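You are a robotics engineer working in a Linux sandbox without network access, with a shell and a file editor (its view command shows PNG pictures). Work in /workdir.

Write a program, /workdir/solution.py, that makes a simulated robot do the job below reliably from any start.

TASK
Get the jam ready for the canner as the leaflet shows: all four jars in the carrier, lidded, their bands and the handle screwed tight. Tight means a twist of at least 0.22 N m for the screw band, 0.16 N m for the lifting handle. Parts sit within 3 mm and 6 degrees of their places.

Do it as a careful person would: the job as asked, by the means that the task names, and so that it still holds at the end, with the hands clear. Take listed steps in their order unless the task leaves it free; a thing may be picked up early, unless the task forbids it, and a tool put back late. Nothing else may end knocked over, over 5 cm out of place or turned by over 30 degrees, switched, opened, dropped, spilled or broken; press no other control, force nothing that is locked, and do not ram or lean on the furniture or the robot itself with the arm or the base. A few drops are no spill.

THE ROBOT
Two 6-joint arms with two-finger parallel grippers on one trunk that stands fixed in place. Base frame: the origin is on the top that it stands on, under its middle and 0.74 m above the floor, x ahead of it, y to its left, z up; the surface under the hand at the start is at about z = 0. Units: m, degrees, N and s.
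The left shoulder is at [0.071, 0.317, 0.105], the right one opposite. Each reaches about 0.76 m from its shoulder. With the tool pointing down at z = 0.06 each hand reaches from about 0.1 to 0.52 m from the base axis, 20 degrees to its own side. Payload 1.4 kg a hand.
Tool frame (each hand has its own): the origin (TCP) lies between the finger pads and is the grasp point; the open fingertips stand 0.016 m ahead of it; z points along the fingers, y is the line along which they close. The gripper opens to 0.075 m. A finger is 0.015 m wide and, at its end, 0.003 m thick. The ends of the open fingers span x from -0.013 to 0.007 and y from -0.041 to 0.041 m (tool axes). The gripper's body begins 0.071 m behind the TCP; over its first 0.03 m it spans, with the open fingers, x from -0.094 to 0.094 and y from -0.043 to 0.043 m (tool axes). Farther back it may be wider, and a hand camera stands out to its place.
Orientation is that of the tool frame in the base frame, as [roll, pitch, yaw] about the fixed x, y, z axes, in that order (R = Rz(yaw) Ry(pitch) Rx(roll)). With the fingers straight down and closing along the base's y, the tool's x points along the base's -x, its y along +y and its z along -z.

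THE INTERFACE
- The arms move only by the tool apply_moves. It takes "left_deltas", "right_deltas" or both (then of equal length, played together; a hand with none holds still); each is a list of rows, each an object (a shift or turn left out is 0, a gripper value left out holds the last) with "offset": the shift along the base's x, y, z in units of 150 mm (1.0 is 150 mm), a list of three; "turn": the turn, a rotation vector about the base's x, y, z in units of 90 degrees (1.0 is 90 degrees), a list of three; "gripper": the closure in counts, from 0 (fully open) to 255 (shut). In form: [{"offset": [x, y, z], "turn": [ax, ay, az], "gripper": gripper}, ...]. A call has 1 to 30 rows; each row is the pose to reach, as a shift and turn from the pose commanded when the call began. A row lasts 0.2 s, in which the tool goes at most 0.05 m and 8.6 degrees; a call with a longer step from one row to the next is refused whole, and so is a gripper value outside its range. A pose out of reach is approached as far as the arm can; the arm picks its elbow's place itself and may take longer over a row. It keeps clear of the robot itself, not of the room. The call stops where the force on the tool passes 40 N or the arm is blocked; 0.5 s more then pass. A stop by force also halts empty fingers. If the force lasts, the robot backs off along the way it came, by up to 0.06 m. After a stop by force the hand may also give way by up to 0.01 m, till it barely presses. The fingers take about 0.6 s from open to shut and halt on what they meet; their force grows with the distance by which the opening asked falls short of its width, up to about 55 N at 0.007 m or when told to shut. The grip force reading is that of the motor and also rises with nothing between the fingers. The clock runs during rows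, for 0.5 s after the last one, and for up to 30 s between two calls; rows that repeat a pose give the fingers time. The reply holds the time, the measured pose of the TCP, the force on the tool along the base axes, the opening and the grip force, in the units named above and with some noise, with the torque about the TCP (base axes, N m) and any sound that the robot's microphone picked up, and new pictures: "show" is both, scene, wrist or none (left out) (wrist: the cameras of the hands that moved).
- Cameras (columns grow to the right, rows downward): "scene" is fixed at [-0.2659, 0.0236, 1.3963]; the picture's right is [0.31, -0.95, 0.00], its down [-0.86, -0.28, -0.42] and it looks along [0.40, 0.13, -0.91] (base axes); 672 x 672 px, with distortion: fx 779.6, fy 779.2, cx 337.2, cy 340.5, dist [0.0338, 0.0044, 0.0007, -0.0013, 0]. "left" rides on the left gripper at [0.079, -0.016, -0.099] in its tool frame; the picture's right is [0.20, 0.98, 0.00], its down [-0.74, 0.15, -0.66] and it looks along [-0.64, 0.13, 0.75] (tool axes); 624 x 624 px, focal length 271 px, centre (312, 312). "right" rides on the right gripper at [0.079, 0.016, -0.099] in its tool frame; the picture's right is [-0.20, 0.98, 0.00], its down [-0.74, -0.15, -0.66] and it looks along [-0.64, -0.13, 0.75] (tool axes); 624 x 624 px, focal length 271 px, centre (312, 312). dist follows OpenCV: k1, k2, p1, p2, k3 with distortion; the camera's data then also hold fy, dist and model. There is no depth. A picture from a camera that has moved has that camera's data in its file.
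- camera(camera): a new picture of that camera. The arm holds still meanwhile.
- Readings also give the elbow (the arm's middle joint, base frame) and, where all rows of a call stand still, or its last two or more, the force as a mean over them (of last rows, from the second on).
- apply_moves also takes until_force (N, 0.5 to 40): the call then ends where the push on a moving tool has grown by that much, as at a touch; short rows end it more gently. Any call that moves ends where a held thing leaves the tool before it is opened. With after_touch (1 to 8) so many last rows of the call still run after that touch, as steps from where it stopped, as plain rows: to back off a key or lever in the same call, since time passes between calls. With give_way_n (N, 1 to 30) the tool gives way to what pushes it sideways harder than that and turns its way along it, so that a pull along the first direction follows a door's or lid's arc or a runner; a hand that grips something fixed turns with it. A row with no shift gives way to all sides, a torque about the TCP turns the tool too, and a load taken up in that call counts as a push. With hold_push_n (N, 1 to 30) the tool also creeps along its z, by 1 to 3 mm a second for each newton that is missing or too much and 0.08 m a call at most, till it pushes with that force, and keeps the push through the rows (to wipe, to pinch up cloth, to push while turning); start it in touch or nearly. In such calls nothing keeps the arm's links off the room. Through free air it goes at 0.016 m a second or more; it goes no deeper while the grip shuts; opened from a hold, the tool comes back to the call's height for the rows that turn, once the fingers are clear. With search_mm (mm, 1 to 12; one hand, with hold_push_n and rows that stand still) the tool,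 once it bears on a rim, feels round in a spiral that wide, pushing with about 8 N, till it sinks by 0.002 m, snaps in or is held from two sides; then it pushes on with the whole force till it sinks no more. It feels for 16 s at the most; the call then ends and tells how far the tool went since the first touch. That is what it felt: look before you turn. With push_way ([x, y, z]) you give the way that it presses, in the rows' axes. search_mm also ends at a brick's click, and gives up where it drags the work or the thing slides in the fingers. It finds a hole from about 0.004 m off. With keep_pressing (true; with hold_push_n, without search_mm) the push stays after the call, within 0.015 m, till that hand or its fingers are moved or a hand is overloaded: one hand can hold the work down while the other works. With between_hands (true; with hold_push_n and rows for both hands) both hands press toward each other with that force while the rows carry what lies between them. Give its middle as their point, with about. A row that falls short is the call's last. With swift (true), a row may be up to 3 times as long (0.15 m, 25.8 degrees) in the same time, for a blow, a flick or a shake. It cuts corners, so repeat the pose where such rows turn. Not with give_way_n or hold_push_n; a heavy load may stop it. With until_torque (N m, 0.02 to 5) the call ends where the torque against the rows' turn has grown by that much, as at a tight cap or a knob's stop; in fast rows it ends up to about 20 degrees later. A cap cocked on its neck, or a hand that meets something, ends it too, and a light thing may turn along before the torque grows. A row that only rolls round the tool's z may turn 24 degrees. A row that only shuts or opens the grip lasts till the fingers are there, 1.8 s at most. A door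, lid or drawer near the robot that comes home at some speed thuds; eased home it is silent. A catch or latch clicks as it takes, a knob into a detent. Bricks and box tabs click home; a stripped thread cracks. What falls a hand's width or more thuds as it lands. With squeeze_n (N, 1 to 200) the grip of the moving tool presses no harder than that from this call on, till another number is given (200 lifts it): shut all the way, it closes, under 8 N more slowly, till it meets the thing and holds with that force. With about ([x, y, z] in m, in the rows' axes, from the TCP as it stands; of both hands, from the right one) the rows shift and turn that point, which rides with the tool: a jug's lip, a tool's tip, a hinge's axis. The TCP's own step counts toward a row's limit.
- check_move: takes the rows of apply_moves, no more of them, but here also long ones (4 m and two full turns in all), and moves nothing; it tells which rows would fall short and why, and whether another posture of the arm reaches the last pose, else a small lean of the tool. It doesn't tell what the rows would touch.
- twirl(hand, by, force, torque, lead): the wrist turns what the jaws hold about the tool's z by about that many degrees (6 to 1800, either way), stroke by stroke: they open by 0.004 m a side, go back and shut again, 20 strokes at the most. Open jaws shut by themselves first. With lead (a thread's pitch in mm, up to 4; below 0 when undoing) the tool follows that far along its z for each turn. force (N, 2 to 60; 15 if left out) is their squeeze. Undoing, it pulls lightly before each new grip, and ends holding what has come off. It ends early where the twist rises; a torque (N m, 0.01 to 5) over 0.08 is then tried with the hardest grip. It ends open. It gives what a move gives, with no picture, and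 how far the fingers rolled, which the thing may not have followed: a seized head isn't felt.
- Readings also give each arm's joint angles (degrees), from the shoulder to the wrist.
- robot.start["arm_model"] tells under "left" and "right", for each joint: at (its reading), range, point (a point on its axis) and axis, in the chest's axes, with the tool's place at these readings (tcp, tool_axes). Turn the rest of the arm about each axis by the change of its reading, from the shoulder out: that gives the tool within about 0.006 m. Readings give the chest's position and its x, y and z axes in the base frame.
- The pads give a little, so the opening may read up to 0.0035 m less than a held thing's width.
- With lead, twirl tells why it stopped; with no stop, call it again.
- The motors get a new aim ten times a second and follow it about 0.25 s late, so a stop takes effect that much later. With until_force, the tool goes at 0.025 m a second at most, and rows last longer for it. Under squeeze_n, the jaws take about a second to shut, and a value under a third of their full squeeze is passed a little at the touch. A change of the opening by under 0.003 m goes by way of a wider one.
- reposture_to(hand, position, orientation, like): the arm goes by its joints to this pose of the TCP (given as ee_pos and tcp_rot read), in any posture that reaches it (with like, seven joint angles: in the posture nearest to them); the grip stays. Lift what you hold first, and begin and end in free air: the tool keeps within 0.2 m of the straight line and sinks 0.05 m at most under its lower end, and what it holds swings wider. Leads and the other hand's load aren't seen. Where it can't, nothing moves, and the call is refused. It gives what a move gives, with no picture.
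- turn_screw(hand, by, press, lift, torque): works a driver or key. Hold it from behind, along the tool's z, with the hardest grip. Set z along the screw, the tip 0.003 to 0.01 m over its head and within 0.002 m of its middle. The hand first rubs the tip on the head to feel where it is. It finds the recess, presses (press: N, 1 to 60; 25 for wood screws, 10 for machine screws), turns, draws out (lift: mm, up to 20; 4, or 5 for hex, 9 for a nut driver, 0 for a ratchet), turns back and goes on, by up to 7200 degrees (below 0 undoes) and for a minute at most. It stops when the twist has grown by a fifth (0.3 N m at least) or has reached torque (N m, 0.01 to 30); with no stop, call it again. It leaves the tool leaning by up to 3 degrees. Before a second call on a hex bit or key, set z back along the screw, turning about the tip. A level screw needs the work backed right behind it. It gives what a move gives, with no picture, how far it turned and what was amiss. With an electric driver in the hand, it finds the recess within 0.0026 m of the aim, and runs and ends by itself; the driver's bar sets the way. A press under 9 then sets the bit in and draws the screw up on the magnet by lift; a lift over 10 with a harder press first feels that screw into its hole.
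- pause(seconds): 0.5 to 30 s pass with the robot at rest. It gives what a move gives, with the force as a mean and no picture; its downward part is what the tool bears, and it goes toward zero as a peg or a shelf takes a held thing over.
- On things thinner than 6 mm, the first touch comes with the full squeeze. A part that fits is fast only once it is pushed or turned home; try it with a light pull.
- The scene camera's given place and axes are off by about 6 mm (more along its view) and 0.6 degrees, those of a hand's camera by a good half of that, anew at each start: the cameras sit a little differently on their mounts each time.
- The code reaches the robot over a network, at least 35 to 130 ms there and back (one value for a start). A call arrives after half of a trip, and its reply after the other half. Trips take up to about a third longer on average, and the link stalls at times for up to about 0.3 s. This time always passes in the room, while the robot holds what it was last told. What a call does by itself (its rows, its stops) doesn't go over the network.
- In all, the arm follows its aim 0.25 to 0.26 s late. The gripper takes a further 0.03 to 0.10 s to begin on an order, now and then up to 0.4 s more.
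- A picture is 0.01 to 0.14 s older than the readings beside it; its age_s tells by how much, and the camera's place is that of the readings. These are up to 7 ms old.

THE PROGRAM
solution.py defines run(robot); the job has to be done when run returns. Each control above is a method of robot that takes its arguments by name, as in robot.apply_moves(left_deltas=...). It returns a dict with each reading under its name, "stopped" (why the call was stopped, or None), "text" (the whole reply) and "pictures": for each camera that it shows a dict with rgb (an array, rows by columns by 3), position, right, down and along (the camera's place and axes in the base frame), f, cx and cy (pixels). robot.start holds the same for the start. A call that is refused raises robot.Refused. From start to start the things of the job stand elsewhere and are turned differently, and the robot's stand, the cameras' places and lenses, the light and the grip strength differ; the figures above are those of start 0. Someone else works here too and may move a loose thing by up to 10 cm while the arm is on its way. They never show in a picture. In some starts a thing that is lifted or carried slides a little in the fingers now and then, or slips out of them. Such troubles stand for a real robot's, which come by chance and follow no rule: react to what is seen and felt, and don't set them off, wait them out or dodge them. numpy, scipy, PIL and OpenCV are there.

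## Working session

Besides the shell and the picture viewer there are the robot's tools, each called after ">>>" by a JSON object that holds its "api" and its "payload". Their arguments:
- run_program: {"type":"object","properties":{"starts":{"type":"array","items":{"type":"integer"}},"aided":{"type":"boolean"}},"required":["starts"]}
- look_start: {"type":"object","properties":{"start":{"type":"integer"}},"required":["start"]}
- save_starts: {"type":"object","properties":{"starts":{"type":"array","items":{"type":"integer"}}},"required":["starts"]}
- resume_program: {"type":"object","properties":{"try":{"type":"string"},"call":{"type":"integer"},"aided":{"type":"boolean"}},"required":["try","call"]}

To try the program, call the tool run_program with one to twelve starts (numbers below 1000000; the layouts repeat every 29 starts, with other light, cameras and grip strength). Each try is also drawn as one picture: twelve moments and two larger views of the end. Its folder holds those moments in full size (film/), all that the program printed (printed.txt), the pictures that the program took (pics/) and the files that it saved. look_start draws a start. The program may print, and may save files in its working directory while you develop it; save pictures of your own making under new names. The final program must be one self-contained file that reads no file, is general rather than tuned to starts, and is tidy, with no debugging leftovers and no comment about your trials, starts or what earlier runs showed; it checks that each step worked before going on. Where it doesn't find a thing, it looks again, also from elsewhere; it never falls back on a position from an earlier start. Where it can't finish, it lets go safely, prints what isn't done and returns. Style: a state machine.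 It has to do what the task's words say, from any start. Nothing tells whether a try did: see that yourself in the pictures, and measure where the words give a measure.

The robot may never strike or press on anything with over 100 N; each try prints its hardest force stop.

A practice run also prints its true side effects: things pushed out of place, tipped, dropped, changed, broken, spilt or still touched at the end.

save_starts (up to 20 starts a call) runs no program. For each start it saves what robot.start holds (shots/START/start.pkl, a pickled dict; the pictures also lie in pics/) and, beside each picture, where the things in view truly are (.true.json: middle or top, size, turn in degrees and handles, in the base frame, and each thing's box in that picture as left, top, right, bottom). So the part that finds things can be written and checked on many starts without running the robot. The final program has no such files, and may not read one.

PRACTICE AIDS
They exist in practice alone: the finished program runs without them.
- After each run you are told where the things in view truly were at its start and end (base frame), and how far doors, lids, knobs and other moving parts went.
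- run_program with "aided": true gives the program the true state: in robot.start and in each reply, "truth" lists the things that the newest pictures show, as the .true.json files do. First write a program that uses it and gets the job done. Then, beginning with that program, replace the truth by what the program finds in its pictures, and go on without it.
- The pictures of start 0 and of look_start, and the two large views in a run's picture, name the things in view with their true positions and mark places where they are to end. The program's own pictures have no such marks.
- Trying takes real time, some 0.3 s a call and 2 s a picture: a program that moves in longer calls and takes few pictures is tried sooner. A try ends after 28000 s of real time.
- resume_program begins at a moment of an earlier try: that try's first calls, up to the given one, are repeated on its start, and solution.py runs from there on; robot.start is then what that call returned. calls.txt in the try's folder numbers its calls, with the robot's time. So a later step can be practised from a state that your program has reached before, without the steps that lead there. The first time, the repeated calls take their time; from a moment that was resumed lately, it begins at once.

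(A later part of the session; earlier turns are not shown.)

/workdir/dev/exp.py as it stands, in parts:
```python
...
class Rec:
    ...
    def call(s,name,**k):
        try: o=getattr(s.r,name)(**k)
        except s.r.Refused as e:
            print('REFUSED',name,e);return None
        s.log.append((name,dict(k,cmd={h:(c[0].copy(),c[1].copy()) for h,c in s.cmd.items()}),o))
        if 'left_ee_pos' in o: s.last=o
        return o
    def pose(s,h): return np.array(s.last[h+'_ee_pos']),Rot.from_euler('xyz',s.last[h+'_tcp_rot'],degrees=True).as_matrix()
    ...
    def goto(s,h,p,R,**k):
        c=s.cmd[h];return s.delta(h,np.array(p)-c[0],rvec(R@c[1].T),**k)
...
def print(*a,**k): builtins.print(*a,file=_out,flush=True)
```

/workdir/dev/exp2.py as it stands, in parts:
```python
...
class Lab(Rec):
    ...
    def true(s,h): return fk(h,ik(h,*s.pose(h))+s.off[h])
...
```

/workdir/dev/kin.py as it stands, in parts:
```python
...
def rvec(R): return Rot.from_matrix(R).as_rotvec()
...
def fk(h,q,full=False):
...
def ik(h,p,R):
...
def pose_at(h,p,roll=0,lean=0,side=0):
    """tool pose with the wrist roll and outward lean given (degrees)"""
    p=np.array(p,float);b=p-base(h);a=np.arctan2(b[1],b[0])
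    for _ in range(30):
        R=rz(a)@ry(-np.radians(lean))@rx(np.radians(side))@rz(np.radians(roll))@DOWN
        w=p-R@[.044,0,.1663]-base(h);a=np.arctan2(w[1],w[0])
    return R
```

```bash
cd /workdir && ls -la . dev && cat dev/kin.py dev/exp.py dev/exp2.py
```

```text
.:
total 44
drwxr-xr-x  7 agent agent 4096 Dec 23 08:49 .
drwxr-xr-x 22 root  root  4096 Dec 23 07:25 ..
drwxr-xr-x  2 agent agent 4096 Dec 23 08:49 dev
drwxr-xr-x  2 agent agent 4096 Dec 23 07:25 pics
drwxr-xr-x 12 agent agent 4096 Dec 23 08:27 runs
drwxr-xr-x 42 agent agent 4096 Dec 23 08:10 shots
-rw-r--r--  1 agent agent 9981 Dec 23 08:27 solution.py
drwxr-xr-x  3 agent agent 4096 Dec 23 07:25 start0

dev:
total 180
drwxr-xr-x 2 agent agent  4096 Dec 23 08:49 .
drwxr-xr-x 7 agent agent  4096 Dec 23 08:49 ..
-rw-r--r-- 1 agent agent   679 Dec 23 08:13 a1.py
-rw-r--r-- 1 agent agent  1659 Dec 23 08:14 a2.py
-rw-r--r-- 1 agent agent  1486 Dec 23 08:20 a3.py
-rw-r--r-- 1 agent agent  1602 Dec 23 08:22 a4.py
-rw-r--r-- 1 agent agent  2055 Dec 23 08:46 a5.py
-rw-r--r-- 1 agent agent  1675 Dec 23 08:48 a6.py
-rw-r--r-- 1 agent agent  1038 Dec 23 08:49 a7.py
-rw-r--r-- 1 agent agent 96048 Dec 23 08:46 cal.pkl
-rw-r--r-- 1 agent agent  1183 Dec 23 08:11 e1.py
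-rw-r--r-- 1 agent agent  1137 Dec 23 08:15 e2.py
-rw-r--r-- 1 agent agent  1739 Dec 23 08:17 e3.py
-rw-r--r-- 1 agent agent   811 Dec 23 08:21 e4.py
-rw-r--r-- 1 agent agent  1605 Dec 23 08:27 e5.py
-rw-r--r-- 1 agent agent  2271 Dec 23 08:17 exp.py
-rw-r--r-- 1 agent agent  2274 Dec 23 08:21 exp2.py
-rw-r--r-- 1 agent agent  2037 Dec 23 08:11 kin.py
-rw-r--r-- 1 agent agent  1021 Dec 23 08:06 kin0.py
-rw-r--r-- 1 agent agent  3052 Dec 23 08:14 pnp.py
-rw-r--r-- 1 agent agent  1794 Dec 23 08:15 pnp_core.py
-rw-r--r-- 1 agent agent   951 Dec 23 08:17 sheet.py
import numpy as np
from scipy.spatial.transform import Rotation as Rot
np.set_printoptions(precision=4,suppress=True,linewidth=170)
SIDE={'left':1,'right':-1}
def rot(v): return Rot.from_rotvec(v).as_matrix()
def rvec(R): return Rot.from_matrix(R).as_rotvec()
def rz(a): return rot([0,0,a])
def ry(a): return rot([0,a,0])
def rx(a): return rot([a,0,0])
DOWN=np.diag([-1.,1,-1])
def base(h): return np.array([.06,.3*SIDE[h],0])
def qphys(h,q7):
    s=SIDE[h];q=np.radians(q7)
    return np.array([-s*q[0],q[1],q[3],q[4],s*(q[5]-np.pi/2),s*q[6]])
def fk(h,q,full=False):
    R=rz(q[0]);p0=base(h);p1=p0+R@[.02,0,.105];a=[np.array([0,0,1.]),R[:,1],R[:,1],R[:,1]]
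    R=R@ry(q[1]);p2=p1+R@[0,0,.264]
    R=R@ry(q[2]-np.pi/2);p3=p2+R@[.245,0,.06]
    R=R@ry(q[3]-np.pi/2);p4=p3+R@[0,0,-.074];a.append(R[:,0])
    R=R@rx(q[4]);a.append(R[:,2]);R=R@rz(q[5])
    p=p4+R@[-.044,0,-.1663]
    if full: return p,R@DOWN,np.array([p0,p1,p2,p3,p4,p4]),np.array(a)
    return p,R@DOWN
def ik(h,p,R):
    w=p-R@[.044,0,.1663]-base(h)
    q1=np.arctan2(w[1],w[0]);M=rz(-q1)@R@DOWN
    q5=np.arcsin(np.clip(-M[1,2],-1,1));pitch=np.arctan2(M[0,2],M[2,2]);q6=np.arctan2(M[1,0],M[1,1])
    x=np.hypot(w[0],w[1])-.02+.074*np.sin(pitch);z=w[2]-.105+.074*np.cos(pitch)
    l1,l2,off=.264,np.hypot(.245,.06),np.arctan2(.06,.245)
    c=(x*x+z*z-l1*l1-l2*l2)/(2*l1*l2)
    if abs(c)>1: return None
    e=np.arccos(c);q2=np.arctan2(x,z)-np.arctan2(l2*np.sin(e),l1+l2*np.cos(e));q3=e+off
    return np.array([q1,q2,q3,np.pi+pitch-q2-q3,q5,q6])
LO=np.radians([-148,-88,2,-88,-88,-118]);HI=np.radians([148,118,175,88,88,118])
def margin(q): return -99 if q is None else np.degrees(min((q-LO).min(),(HI-q).min()))
def pose_at(h,p,roll=0,lean=0,side=0):
    """tool pose with the wrist roll and outward lean given (degrees)"""
    p=np.array(p,float);b=p-base(h);a=np.arctan2(b[1],b[0])
    for _ in range(30):
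        R=rz(a)@ry(-np.radians(lean))@rx(np.radians(side))@rz(np.radians(roll))@DOWN
        w=p-R@[.044,0,.1663]-base(h);a=np.arctan2(w[1],w[0])
    return R
import pickle
class Rec:
    def __init__(s,robot):
        s.r=robot;s.log=[('start',{},robot.start)];s.last=robot.start
        s.cmd={h:s.pose(h) for h in SIDE}
    def call(s,name,**k):
        try: o=getattr(s.r,name)(**k)
        except s.r.Refused as e:
            print('REFUSED',name,e);return None
        s.log.append((name,dict(k,cmd={h:(c[0].copy(),c[1].copy()) for h,c in s.cmd.items()}),o))
        if 'left_ee_pos' in o: s.last=o
        return o
    def pose(s,h): return np.array(s.last[h+'_ee_pos']),Rot.from_euler('xyz',s.last[h+'_tcp_rot'],degrees=True).as_matrix()
    def delta(s,h,dp,dr=(0,0,0),grip=None,step=.04,astep=7.5,hold=0,**k):
        dp=np.array(dp,float);dr=np.array(dr,float)
        n=max(1,int(np.ceil(max(np.linalg.norm(dp)/step,np.degrees(np.linalg.norm(dr))/astep))))
        o=None;done=0
        while done<n:
            m=min(30-hold,n-done)
            rows=[{'offset':list(dp*(i+1)/n/.15),'turn':list(dr*(i+1)/n/(np.pi/2))} for i in range(m)]
            done+=m
            kk=dict(k)
            if done==n: rows+=[dict(rows[-1]) for _ in range(hold)]
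            else: kk.pop('show',None)
            if grip is not None:
                for r in rows: r['gripper']=int(grip)
            s.cmd[h]=(s.cmd[h][0]+dp*m/n,rot(dr*m/n)@s.cmd[h][1])
            o=s.call('apply_moves',**{h+'_deltas':rows},**kk)
            if o is None or o['stopped']: print('STOP',o and o['stopped']);break
        return o
    def goto(s,h,p,R,**k):
        c=s.cmd[h];return s.delta(h,np.array(p)-c[0],rvec(R@c[1].T),**k)
    def fix(s,h,p,R,**k):
        c=s.pose(h);return s.delta(h,np.array(p)-c[0],rvec(R@c[1].T),**k)
    def say(s,h,tag=''):
        p,R=s.pose(h);c=s.cmd[h];o=s.last
        print(tag,'t%.1f'%o['time'],'p',p,'lag',np.round((p-c[0])*1e3,1),np.round(np.degrees(rvec(R@c[1].T)),1),'F',o[h+'_ft_force'],'M',o[h+'_moment'],'w',o[h+'_grip_width'],o[h+'_finger_force'])
    def truth(s,name,o=None):
        t=(o or s.last).get('truth')
        if isinstance(t,dict): t=t.get('things',t)
        return [x for x in t if x['name']==name]
    def save(s): pickle.dump(s.log,open('log.pkl','wb'))
import builtins
_out=open('out.txt','w') if __name__!='exp' else None
def print(*a,**k): builtins.print(*a,file=_out,flush=True)
import cv2
from scipy.optimize import least_squares
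RS=[.04,.056,.072]
class Lab(Rec):
    def __init__(s,robot):
        super().__init__(robot);s.off={h:np.zeros(6) for h in SIDE}
        c=s.truth('jar carrier')
        if c: s.C=np.array(c[0]['centre'][:2]+[0]);s.yaw=np.radians(c[0]['yaw'])
    def pocket(s,k): return s.C+rz(s.yaw+np.pi/4+k*np.pi/2)@[.07,0,0]
    def true(s,h): return fk(h,ik(h,*s.pose(h))+s.off[h])
    def toread(s,h,p,R):
        q=ik(h,np.array(p,float),R)
        if margin(q-s.off[h])<1: print('MARGIN',np.degrees(q-s.off[h]))
        return fk(h,q-s.off[h])
    def go(s,h,p,roll=0,lean=0,R=None,**k):
        R=pose_at(h,p,roll,lean) if R is None else R
        return s.goto(h,*s.toread(h,p,R),**k)
    def sync(s,h): s.cmd[h]=s.pose(h)
    def calib(s,h,o):
        sv=solve(o['pictures'][h],dots(s.C,s.yaw,RS))
        if sv is None: print('no dots');return
        c=cam(o['pictures'][h]);dR=sv[0][1]@c[1].T;p,R=s.pose(h);pt=sv[0][0]+dR@(p-c[0]);Rt=dR@R;q=ik(h,p,R)
        def f(x):
            a,b=fk(h,q+x);return np.r_[(a-pt)/.002,rvec(b@Rt.T)/.003,x/.04]
        s.off[h]=least_squares(f,np.zeros(6)).x;print('calib',sv[1].sum(),np.degrees(s.off[h]),np.degrees(rvec(dR)),(pt-p)*1e3)
    def near(s,name,p):
        t=min(s.truth(name),key=lambda x:np.linalg.norm(np.array(x['centre'][:2])-p[:2]));return t
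    def tell(s,h,name,ref,tag=''):
        t=s.near(name,s.true(h)[0]);s.say(h,tag);p,R=s.true(h)
        print('     ',name,'rel',np.round((np.array(t['centre'])-ref)*1e3,1),'yaw',t['yaw'],'tilt',t['tilt'],'tcp rel',np.round((p-ref)*1e3,1),'tool z',np.round(np.degrees(R[:2,2]),1),[l for l in s.last['text'].split('\n') if not l.startswith(('left_','right_','chest','time','left joints','right joints'))])
        return np.array(t['centre'])
    def repost(s,h,p=None,R=None):
        if p is None: p,R=s.pose(h)
        t=s.last['time']
        o=s.call('reposture_to',hand=h,position=list(map(float,p)),orientation=list(map(float,Rot.from_matrix(R).as_euler('xyz',degrees=True))),like=s.last[h+'_joint angles'])
        if o: s.cmd[h]=(np.array(p,float),R)
        return o
    def extra(s): return [l for l in s.last['text'].split('\n') if not l.startswith(('left_','right_','chest','time','left joints','right joints'))]
```

```bash
cd /workdir && cat dev/pnp_core.py dev/a5.py dev/a6.py dev/e3.py dev/e5.py dev/sheet.py
```

```text
def cam(pic): return np.array(pic['position']),np.array([pic['right'],pic['down'],pic['along']]).T
def proj(c,P,f=270.7):
    X=(P-c[0])@c[1];return X[...,:2]/X[...,2:]*f+311.5
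def blobs(rgb):
    g=cv2.GaussianBlur(rgb.astype(np.float32).mean(2),(0,0),.6)
    bg=cv2.morphologyEx(g,cv2.MORPH_CLOSE,cv2.getStructuringElement(cv2.MORPH_ELLIPSE,(23,23)))
    d=1-g/(bg+1)
    n,lab,st,ce=cv2.connectedComponentsWithStats((d>.35).astype(np.uint8))
    out=[]
    for i in range(1,n):
        x,y,w,h,a=st[i]
        if 6<a<300 and a>.55*w*h and max(w,h)<2.5*min(w,h) and x>2 and y>2:
            sl=np.s_[y-2:y+h+2,x-2:x+w+2];m=cv2.dilate((lab[sl]==i).astype(np.uint8),np.ones((3,3)))
            W=np.clip(d[sl]/d[sl][lab[sl]==i].max()-.2,0,.6)*m;Y,X=np.mgrid[0:W.shape[0],0:W.shape[1]]
            out.append(((W*X).sum()/W.sum()+x-2,(W*Y).sum()/W.sum()+y-2))
    return np.array(out)
def dots(C,yaw,rs,z=.004):
    return np.array([[C[0]+r*np.cos(yaw+k*np.pi/2),C[1]+r*np.sin(yaw+k*np.pi/2),z] for k in range(4) for r in rs])
def solve(pic,P):
    c=cam(pic);B=blobs(pic['rgb']);U=proj(c,P)
    if len(B)==0: return None
    best=None
    for u in U:
        for b in B:
            if np.linalg.norm(b-u)<40:
                D=np.linalg.norm((U+b-u)[:,None]-B,axis=2);s=np.exp(-(D.min(1)/6)**2).sum()
                if best is None or s>best[0]: best=(s,D.argmin(1),D.min(1)<10)
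    if best is None: return None
    _,j,ok=best
    for it in range(3):
        if ok.sum()<6: return None
        f=lambda x:(proj((c[0]+x[:3],rot(x[3:])@c[1]),P[ok])-B[j[ok]]).ravel()
        x=least_squares(f,np.zeros(6),loss='soft_l1').x;c2=(c[0]+x[:3],rot(x[3:])@c[1])
        D=np.linalg.norm(proj(c2,P)[:,None]-B,axis=2);j=D.argmin(1);ok=D.min(1)<3
    return c2,ok,B[j],np.sqrt((D.min(1)[ok]**2).mean())
from pnp import *
def solve2(pic,P):
    c=cam(pic);B=blobs(pic['rgb'])
    if len(B)<6: return None
    best=None;C=P.mean(0)
    for w in np.radians(np.mgrid[-6:7:3,-6:7:3,-8:9:2].reshape(3,-1).T):
        c2=(C+rot(w)@(c[0]-C),rot(w)@c[1]);U=proj(c2,P)
        T=(B[None]-U[:,None]).reshape(-1,2);T=T[np.linalg.norm(T,axis=1)<35]
        if len(T)<4: continue
        s=np.exp(-(np.linalg.norm(T[:,None]-T,axis=2)/3)**2).sum(1);k=s.argmax()
        if best is None or s[k]>best[0]: best=(s[k],U+T[k],c2)
    if best is None: return None
    D=np.linalg.norm(best[1][:,None]-B,axis=2);j=D.argmin(1);ok=D.min(1)<4
    for it in range(3):
        if ok.sum()<6: return None
        f=lambda x:(proj((c[0]+x[:3],rot(x[3:])@c[1]),P[ok])-B[j[ok]]).ravel()
        x=least_squares(f,np.zeros(6),loss='soft_l1',f_scale=.3).x;c2=(c[0]+x[:3],rot(x[3:])@c[1])
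        D=np.linalg.norm(proj(c2,P)[:,None]-B,axis=2);j=D.argmin(1);ok=D.min(1)<(2 if it==0 else .5)
    return c2,ok,B[j],np.sqrt((D.min(1)[ok]**2).mean())
if __name__=='__main__':
  out={}
  for run,h in (('008_start2','left'),('008_start27','left'),('008_start16','right'),('003_start2','left')):
    L=pickle.load(open(f'../runs/{run}/log.pkl','rb'));t=L[0][2]['truth'][0];C=t['centre'];yaw=np.radians(t['yaw'])
    out[run]=[];prev=None
    for i,(n,k,o) in enumerate(L):
        if h+'_ee_pos' not in o: continue
        p=np.array(o[h+'_ee_pos']);R=Rot.from_euler('xyz',o[h+'_tcp_rot'],degrees=True).as_matrix();q=ik(h,p,R)
        if h in o['pictures'] and i:
            s=solve2(o['pictures'][h],dots(C,yaw,[.04,.056,.072],.005))
            if s and s[1].sum()>=8:
                c=cam(o['pictures'][h]);dR=s[0][1]@c[1].T
                out[run].append(dict(h=h,p=p,R=R,q=q,c=c,ct=s[0],dq=q-prev,qc=ik(h,*k['cmd'][h]),C=np.array(C)))
                A=rz(-q[0])
                if 0: print(i,s[1].sum(),'%.2f'%s[3],np.round(np.degrees(q)).astype(int),'tcp',np.round(A@(s[0][0]+dR@(p-c[0])-p)*1e3,1),np.round(np.degrees(A@rvec(dR)),1))
        prev=q
  pickle.dump(out,open('cal.pkl','wb'))
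from pnp import *
D=pickle.load(open('cal.pkl','rb'))
def grav(h,q):
    p,R,P,A=fk(h,q,True);ms=[(.5*(P[1]+P[2]),1.3,1),(.5*(P[2]+P[3]),1.0,2),(P[3]*.5+P[4]*.5,.45,3),(P[4],.35,4),(P[4]+R@[0,0,.06],.7,5)]
    return np.array([sum(np.cross(c-P[j],[0,0,-9.8*m])@A[j] for c,m,k in ms if k>=j) for j in range(6)])
D['008_start2']+=D.pop('003_start2')
for run,S in D.items():
    h=S[0]['h']
    for d in S: d['g']=grav(h,d['q']);d['s']=np.tanh(np.degrees(d['dq'])/.7)
    def res(x):
        out=[]
        for d in S:
            m=d['R'].T@(d['c'][0]-d['p']),d['R'].T@d['c'][1]
            q=d['q']+x[:6]+x[16:22]*d['g']+x[22:28]*d['s']
            p2,R2=fk(h,q);R2=fk(h,q+x[28:34])[1]
            p2=p2+x[34:37]+rz(q[0])@x[37:40]+R2@DOWN@rz(-q[5])@x[40:43]
            cp=p2+R2@(m[0]+x[6:9]);cR=R2@rot(x[9:12])@m[1];C=d['C']
            tp=C+x[12:15]+rz(x[15])@(d['ct'][0]-C);tR=rz(x[15])@d['ct'][1]
            out.append(np.r_[(cp+cR@tR.T@(C-tp)-C)*1e3,np.degrees(rvec(tR@cR.T))*2])
        return np.array(out)
    print(run,len(S))
    for name,a,b,c,e in (('base',0,1,0,0),('arm',0,0,1,0),('j5',0,0,0,1),('rot',1,0,0,0),('all',1,1,1,1)):
        sg=np.r_[[.05]*6,[.003]*3,[.005]*3,[.0003]*3,.005,0,.002,.002,.002,0,0,[.003]*6,0,0,0,[.05*a]*3,[.01*b]*3,[.01*c]*3,[.01*e]*3]+1e-7
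        so=least_squares(lambda y:np.r_[res(y*sg).ravel()/.3,y],np.zeros(len(sg)));x=so.x*sg
        f=lambda v:np.round(np.degrees(v),2)
        print('  ',name,round(so.cost),np.round(res(x).std(0)/[1,1,1,2,2,2],2),'off',f(x[:6]),'mount',np.round(x[6:9]*1e3,1),f(x[9:12]))
        print('        g',f(x[17:20]),'b',f(x[22:28]),f(x[31:34]) if a else '',np.round(x[34:][sg[34:]>1e-5]*1e3,1))
def run(robot):
    r=Lab(robot);h='left';r.off[h]=np.radians([-0.7088,2.3326,-3.5655,4.0042,0.9876,-4.2938])
    r.C=np.array([.387,.202,0]);r.yaw=np.radians(-93)
    try:
        P=min((r.pocket(k) for k in range(4)),key=lambda p:np.linalg.norm(p-[.31,.426,0]))
        r.tell(h,'jam jar',P,'start')
        for a in (-15,-15,-15,15,15,15):
            r.delta(h,[0,0,0],[0,0,np.radians(a)],astep=4,hold=2,show='wrist' if a<0 else None);r.tell(h,'jam jar',P,'turn %d'%a);print(r.truth('jar carrier')[0])
        r.delta(h,[0,0,0],grip=0);r.tell(h,'jam jar',P,'open')
        r.go(h,P+[0,0,.12],show='wrist');r.tell(h,'jam jar',P,'up')
        J=np.array([.24,-.074,0])
        r.go(h,J+[0,0,.08],show='wrist');r.tell(h,'jar lid',J,'above')
        r.go(h,J+[0,0,.04],grip=40,show='wrist');r.tell(h,'jar lid',J,'above')
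        r.go(h,J+[0,0,.018],step=.01,show='wrist');r.tell(h,'jar lid',J,'down')
        r.delta(h,[0,0,0],grip=255,squeeze_n=15,show='wrist');r.tell(h,'jar lid',J,'grip')
        r.go(h,J+[0,0,.10],step=.02,hold=2,show='wrist');r.tell(h,'jar lid',J,'lift')
        r.go(h,P+[0,0,.125],hold=2,show='wrist');c=r.tell(h,'jar lid',P,'over')
        Q=np.array(r.near('jam jar',P)['centre'])
        for i in range(3):
            d=(Q-c)*[1,1,0];r.delta(h,d+[0,0,-.008],show='wrist');c=r.tell(h,'jar lid',Q*[1,1,0],'fix')
        r.delta(h,[0,0,-.04],step=.004,until_force=6,show='wrist');c=r.tell(h,'jar lid',Q*[1,1,0],'down')
        r.delta(h,[0,0,0],hold=5,hold_push_n=8,show='wrist');c=r.tell(h,'jar lid',Q*[1,1,0],'push')
        r.delta(h,[0,0,0],grip=40,show='wrist');r.tell(h,'jar lid',Q*[1,1,0],'open')
        r.sync(h);r.go(h,P+[0,0,.125],show='wrist');r.tell(h,'jar lid',Q*[1,1,0],'up')
    finally: r.save()
def run(robot):
    r=Lab(robot);h=min(SIDE,key=lambda h:np.linalg.norm(base(h)-r.C));rng=np.random.default_rng(1)
    p0,R0=r.pose(h);c=cam(robot.start['pictures'][h]);m=R0.T@(c[0]-p0),R0.T@c[1]
    def jgo(q,**k):
        q0=ik(h,*r.cmd[h]);n=int(np.abs(q-q0).max()/np.radians(4))+2;P=[fk(h,q0+(q-q0)*min(1,(i+1)/n)) for i in range(n+4)]
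        while P:
            c=r.cmd[h];part,P=P[:30],P[30:]
            r.cmd[h]=part[-1]
            r.call('apply_moves',**{h+'_deltas':[{'offset':list((p-c[0])/.15),'turn':list(rvec(R@c[1].T)/(np.pi/2))} for p,R in part]},**({} if P else k))
    try:
        r.go(h,p0+[0,0,.08],lean=20)
        Q=[]
        while len(Q)<30:
            p=r.C+[rng.uniform(-.2,.12),rng.uniform(-.2,.2),rng.uniform(.16,.24)]
            R=pose_at(h,p,rng.choice([0,rng.uniform(-110,110)]),rng.choice([0,rng.uniform(-10,45)]),rng.choice([0,0,rng.uniform(-20,20)]));q=ik(h,p,R)
            if margin(q)<3 or p[0]>.47 or np.linalg.norm(p[:2])<.2: continue
            c=(p+R@m[0],R@m[1]);u=proj(c,r.C)
            if not(120<u[0]<500 and 90<u[1]<290) or np.linalg.norm(c[0]-r.C)>.33: continue
            Q.append(q)
        while Q:
            q0=ik(h,*r.cmd[h]);Q.sort(key=lambda q:np.abs(q-q0).sum());q=Q.pop(0)
            if min(fk(h,q0+(q-q0)*t)[0][2] for t in np.linspace(0,1,9))<.15: continue
            jgo(q,show='wrist')
        p=r.C+[0,0,.16];jgo(ik(h,p,pose_at(h,p,0,12)))
        for z,roll,lean in [(.1,0,0),(.06,0,0),(.06,60,0),(.06,100,0),(.06,-60,0),(.06,-100,0),(.07,0,30)]:
            r.go(h,r.C+[0,0,z],roll,lean,hold=4,show='wrist')
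    finally: r.save()
import pickle,sys,cv2,numpy as np
def sheet(ims,cols=4,size=468,out='/tmp/m0.png',labels=None):
    rows=(len(ims)+cols-1)//cols;W=np.zeros((rows*size,cols*size,3),np.uint8)
    for i,im in enumerate(ims):
        im=cv2.resize(np.ascontiguousarray(im),(size,size),interpolation=cv2.INTER_AREA if im.shape[0]>size else cv2.INTER_CUBIC)
        if labels: cv2.putText(im,str(labels[i]),(4,16),0,.5,(255,255,0),1,cv2.LINE_AA)
        W[i//cols*size:(i//cols+1)*size,i%cols*size:(i%cols+1)*size]=im
    cv2.imwrite(out,W[...,::-1])
if __name__=='__main__':
    import glob
    L=pickle.load(open(glob.glob(f'/workdir/runs/{sys.argv[1]}_*/log.pkl')[0],'rb'));h=sys.argv[2]
    idx=[int(x) for x in sys.argv[3].split(',')];cols=int(sys.argv[4]);size=int(sys.argv[5])
    c=[int(x) for x in sys.argv[6].split(',')] if len(sys.argv)>6 else [0,0,672]
    sheet([L[i][2]['pictures'][h]['rgb'][c[1]:c[1]+c[2],c[0]:c[0]+c[2]] for i in idx],cols,size,labels=idx)
```

View /workdir/start0/pics/000_scene.png

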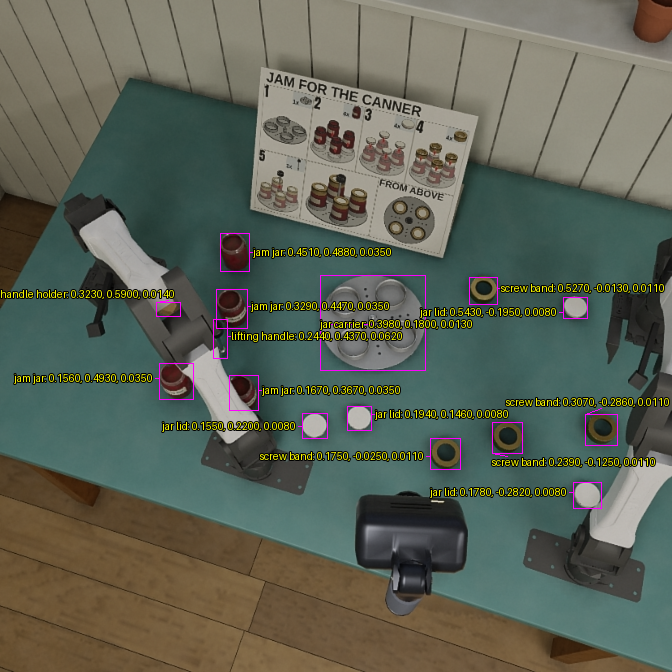

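```bash
cd /workdir && ls shots/0 shots/0/* && cat shots/0/pics/000_scene.true.json | head -c 1500; python3 -c "import matplotlib; print(matplotlib.__version__)"; cat runs/008_start2/calls.txt | head -5; cat runs/005*/printed.txt | tail -30
```

```text
shots/0/start.pkl

shots/0:
pics
start.pkl

shots/0/pics:
000_left.json
000_left.png
000_left.true.json
000_right.json
000_right.png
000_right.true.json
000_scene.json
000_scene.png
000_scene.true.json
{"time_s": 0.0, "things": [{"name": "jar carrier", "centre": [0.398, 0.18, 0.013], "size": [0.208, 0.208, 0.026], "yaw": 118.0, "tilt": 0, "foot_top_z": [0.0, 0.026], "box": [320, 275, 425, 370]}, {"name": "jam jar", "centre": [0.167, 0.367, 0.035], "size": [0.054, 0.054, 0.07], "yaw": -18.0, "tilt": 0, "foot_top_z": [0.0, 0.07], "box": [229, 375, 258, 410]}, {"name": "jar lid", "centre": [0.543, -0.195, 0.008], "size": [0.044, 0.044, 0.015], "yaw": 119.0, "tilt": 0, "foot_top_z": [0.0, 0.015], "box": [563, 297, 587, 318]}, {"name": "jam jar", "centre": [0.156, 0.493, 0.035], "size": [0.054, 0.054, 0.07], "yaw": -76.0, "tilt": 0, "foot_top_z": [0.0, 0.07], "box": [159, 363, 193, 399]}, {"name": "jar lid", "centre": [0.178, -0.282, 0.008], "size": [0.044, 0.044, 0.015], "yaw": -1.0, "tilt": 0, "foot_top_z": [0.0, 0.015], "box": [573, 482, 601, 508]}, {"name": "jam jar", "centre": [0.329, 0.447, 0.035], "size": [0.054, 0.054, 0.07], "yaw": -39.0, "tilt": 0, "foot_top_z": [0.0, 0.07], "box": [216, 289, 247, 328]}, {"name": "jar lid", "centre": [0.155, 0.22, 0.008], "size": [0.044, 0.044, 0.015], "yaw": 96.0, "tilt": 0, "foot_top_z": [0.0, 0.015], "box": [302, 413, 327, 438]}, {"name": "jam jar", "centre": [0.451, 0.488, 0.035], "size": [0.054, 0.054, 0.07], "yaw": 93.0, "tilt": 0, "foot_top_z": [0.0, 0.07], "box": [220, 233, 249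, 271]}, {"name": "jar lid", "centre": [0.194, 0.146, 0.008], "size": [0.044, 0.044, 0.015], "yaw": -97.0, "tilt": 0, "foot_top_z": [0.0, 0.015], "box": 1 1.2 s apply_moves
2 4.7 s apply_moves
3 6.8 s apply_moves
4 9.4 s apply_moves
5 11.2 s apply_movesTraceback (most recent call last):
  File "<string>", line 1, in <module>
    import matplotlib; print(matplotlib.__version__)
    ^^^^^^^^^^^^^^^^^
ModuleNotFoundError: No module named 'matplotlib'
```

```bash
cd /workdir/dev && cat > lay.py <<'E'
import json,glob,numpy as np,cv2,pickle
def layout(k):
    out=[]
    for s in (k,k+29):
        for f in glob.glob(f'/workdir/shots/{s}/pics/*.true.json'):
            for t in json.load(open(f))['things']:
                if not any(o['name']==t['name'] and np.linalg.norm(np.array(o['centre'])-t['centre'])<.02 for o in out): out.append(t)
    return out
if __name__=='__main__':
  for part in range(2):
    W,H=480,250;S=300
    im=np.full((H*4,W*4,3),255,np.uint8)
    for i,k in enumerate(range(part*16,min(29,part*16+16))):
        ox,oy=i%4*W,i//4*H
        P=lambda p:(int(ox+W/2-p[1]*S),int(oy+H-15-p[0]*S))
        cv2.rectangle(im,(ox,oy),(ox+W,oy+H),(0,0,0),1)
        for s in (1,-1):
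            cv2.circle(im,P((.06,.3*s)),12,(0,0,0),-1);cv2.ellipse(im,P((.06,.3*s)),(int(.45*S),int(.45*S)),0,170,370,(200,200,200),1)
        cv2.circle(im,P((0,0)),12,(90,90,90),-1)
        L=layout(k);n={}
        for t in L:
            c=t['centre'];n[t['name']]=n.get(t['name'],0)+1
            col={'jar carrier':(150,150,150),'jam jar':(0,0,200),'jar lid':(255,150,0),'screw band':(0,170,220),'lifting handle':(0,0,0),'handle holder':(40,90,140),'leaflet':(0,160,0)}[t['name']]
            if t['name'] in('leaflet','handle holder'):
                a=np.radians(t['yaw']);R=np.array([[np.cos(a),-np.sin(a)],[np.sin(a),np.cos(a)]])
                cv2.polylines(im,[np.array([P(c[:2]+R@(np.array(t['size'][:2])/2*v)) for v in ([1,1],[1,-1],[-1,-1],[-1,1])])],True,col,1)
            else: cv2.circle(im,P(c),int(t['size'][0]/2*S),col,-1)
        cv2.putText(im,f"{k} j{n.get('jam jar')} l{n.get('jar lid')} b{n.get('screw band')}",(ox+4,oy+14),0,.45,(0,0,0),1)
    cv2.imwrite(f'/tmp/m{part}.png',im)
E
python3 lay.py
```

```text
(no output)
```

View /tmp/m0.png

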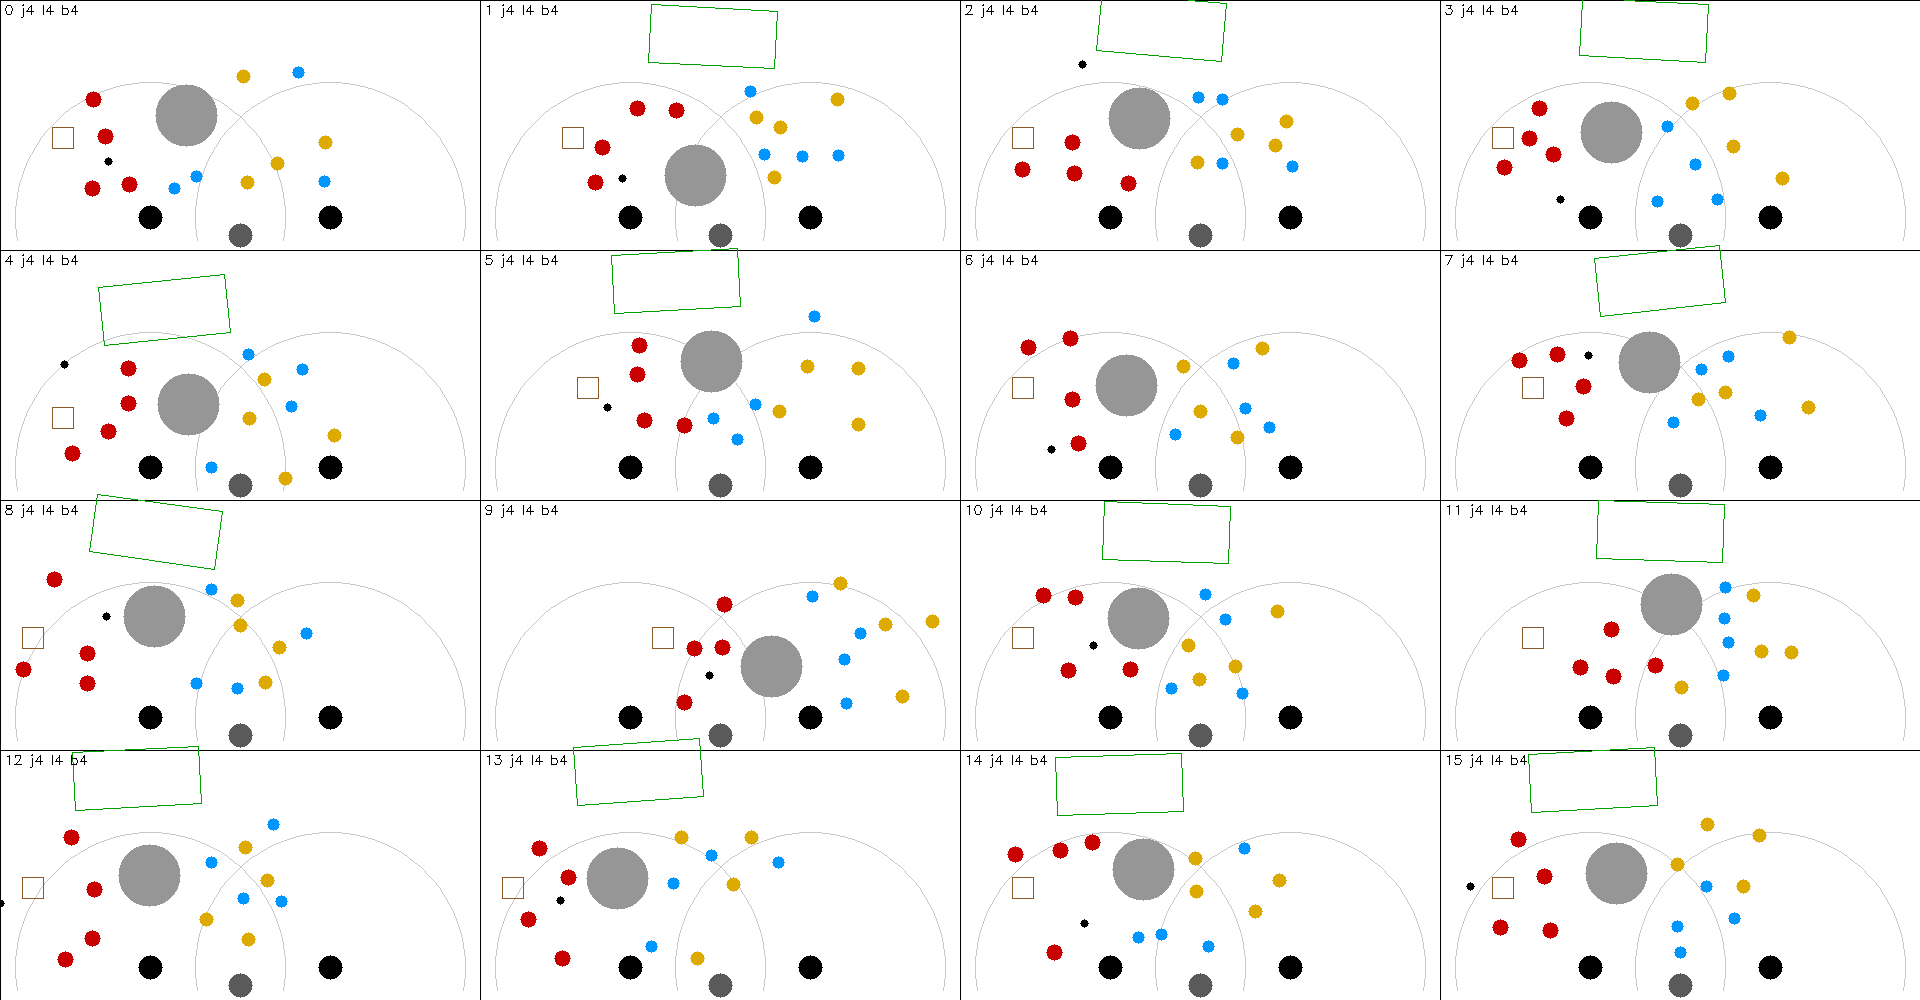

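View /tmp/m1.png

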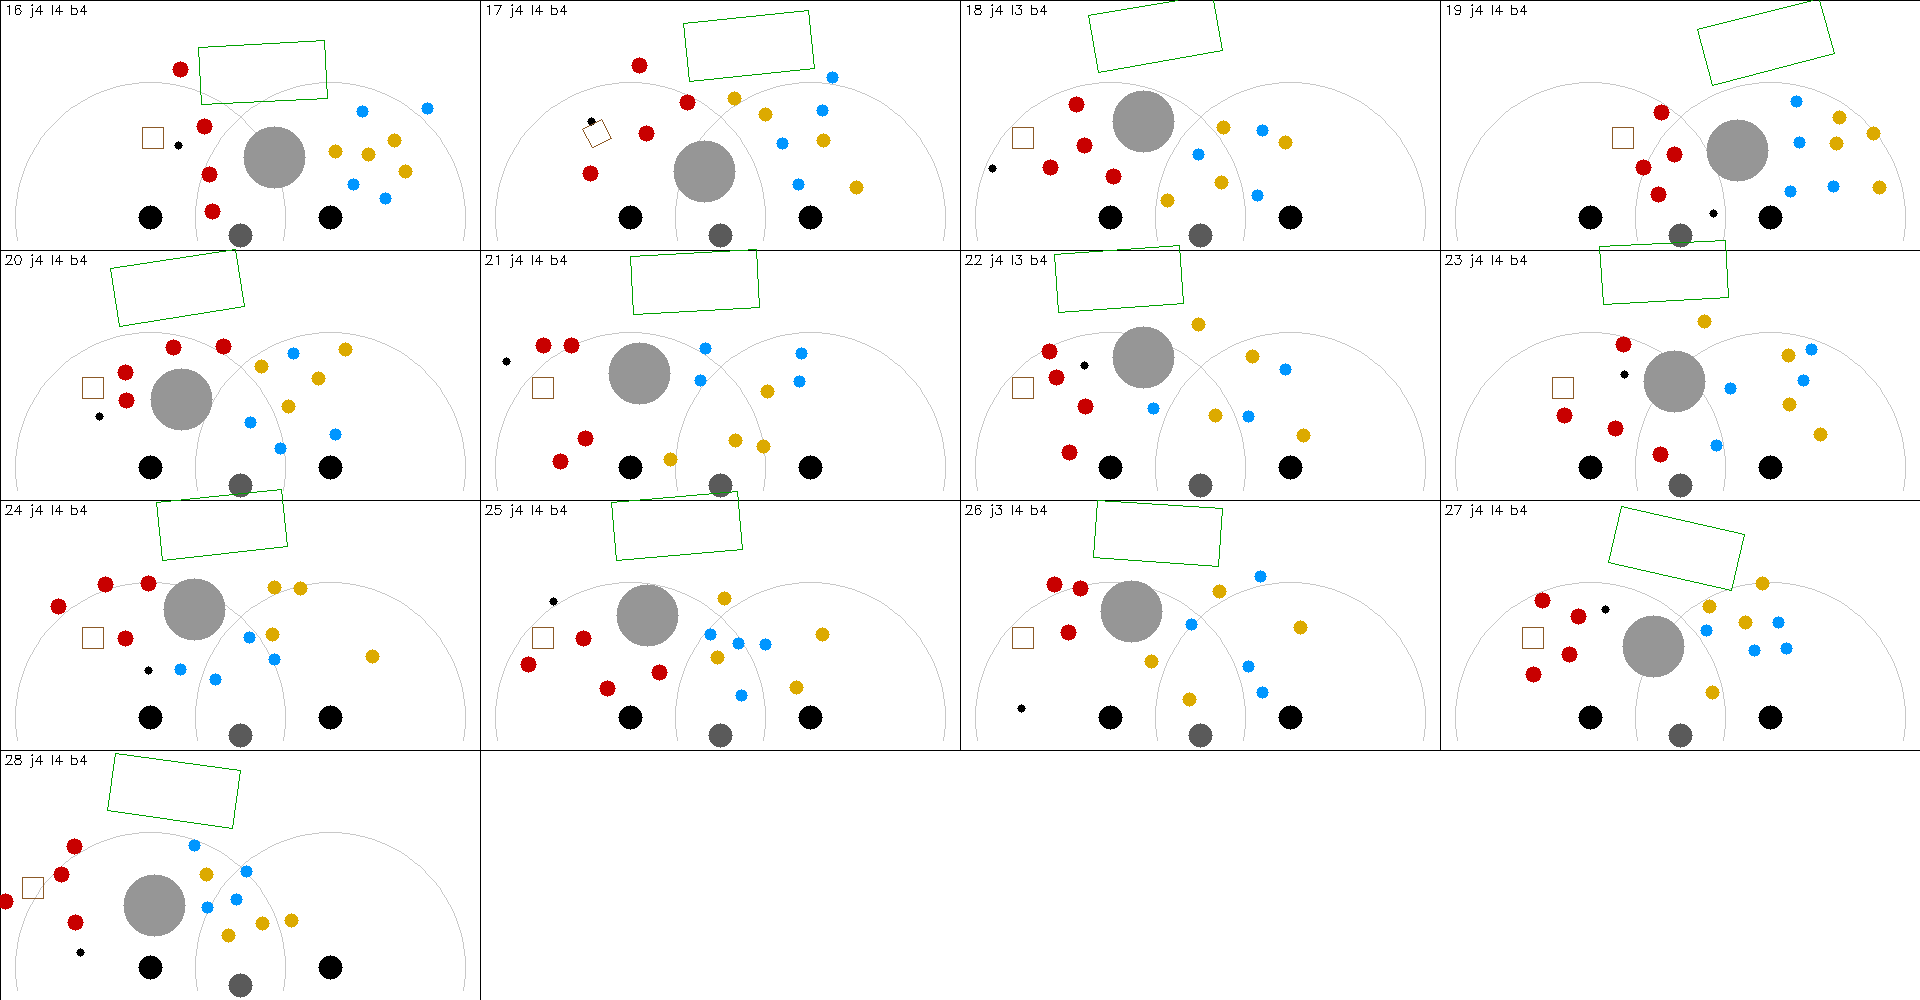

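```bash
cd /workdir/dev && cat > e6.py <<'E'
def run(robot):
    r=Lab(robot);rng=np.random.default_rng(2);D=[]
    try:
        H=['left','right']
        for h in H:
            p=r.pose(h)[0]+[0,0,.06];r.goto(h,p,pose_at(h,p,0,15),hold=2)
        q0={h:ik(h,*r.cmd[h]) for h in H}
        for i in range(260):
            rows={};rec={}
            n=1 if i<130 else 3
            for h in H:
                q=ik(h,*r.pose(h));a0=ik(h,*r.cmd[h])
                e=np.radians(rng.uniform(0,2.2,6))*np.where(rng.uniform(-1,1,6)>np.degrees(q-q0[h])/4,1,-1)
                a=q+e if i%10<8 else a0
                p,R=fk(h,a);c=r.cmd[h]
                rows[h+'_deltas']=[{'offset':list((p-c[0])/.15),'turn':list(rvec(R@c[1].T)/(np.pi/2))}]*n
                rec[h]=(q,a0,a,(p,R))
            t=r.last['time'];o=r.call('apply_moves',**rows)
            if o is None: continue
            for h in H:
                r.cmd[h]=rec[h][3];D.append((h,n,o['time']-t)+rec[h][:3]+(ik(h,*r.pose(h)),))
    finally: pickle.dump(D,open('steps.pkl','wb'))
E
cat kin.py exp.py pnp_core.py exp2.py e6.py > ../solution.py
```

```text
(no output)
```

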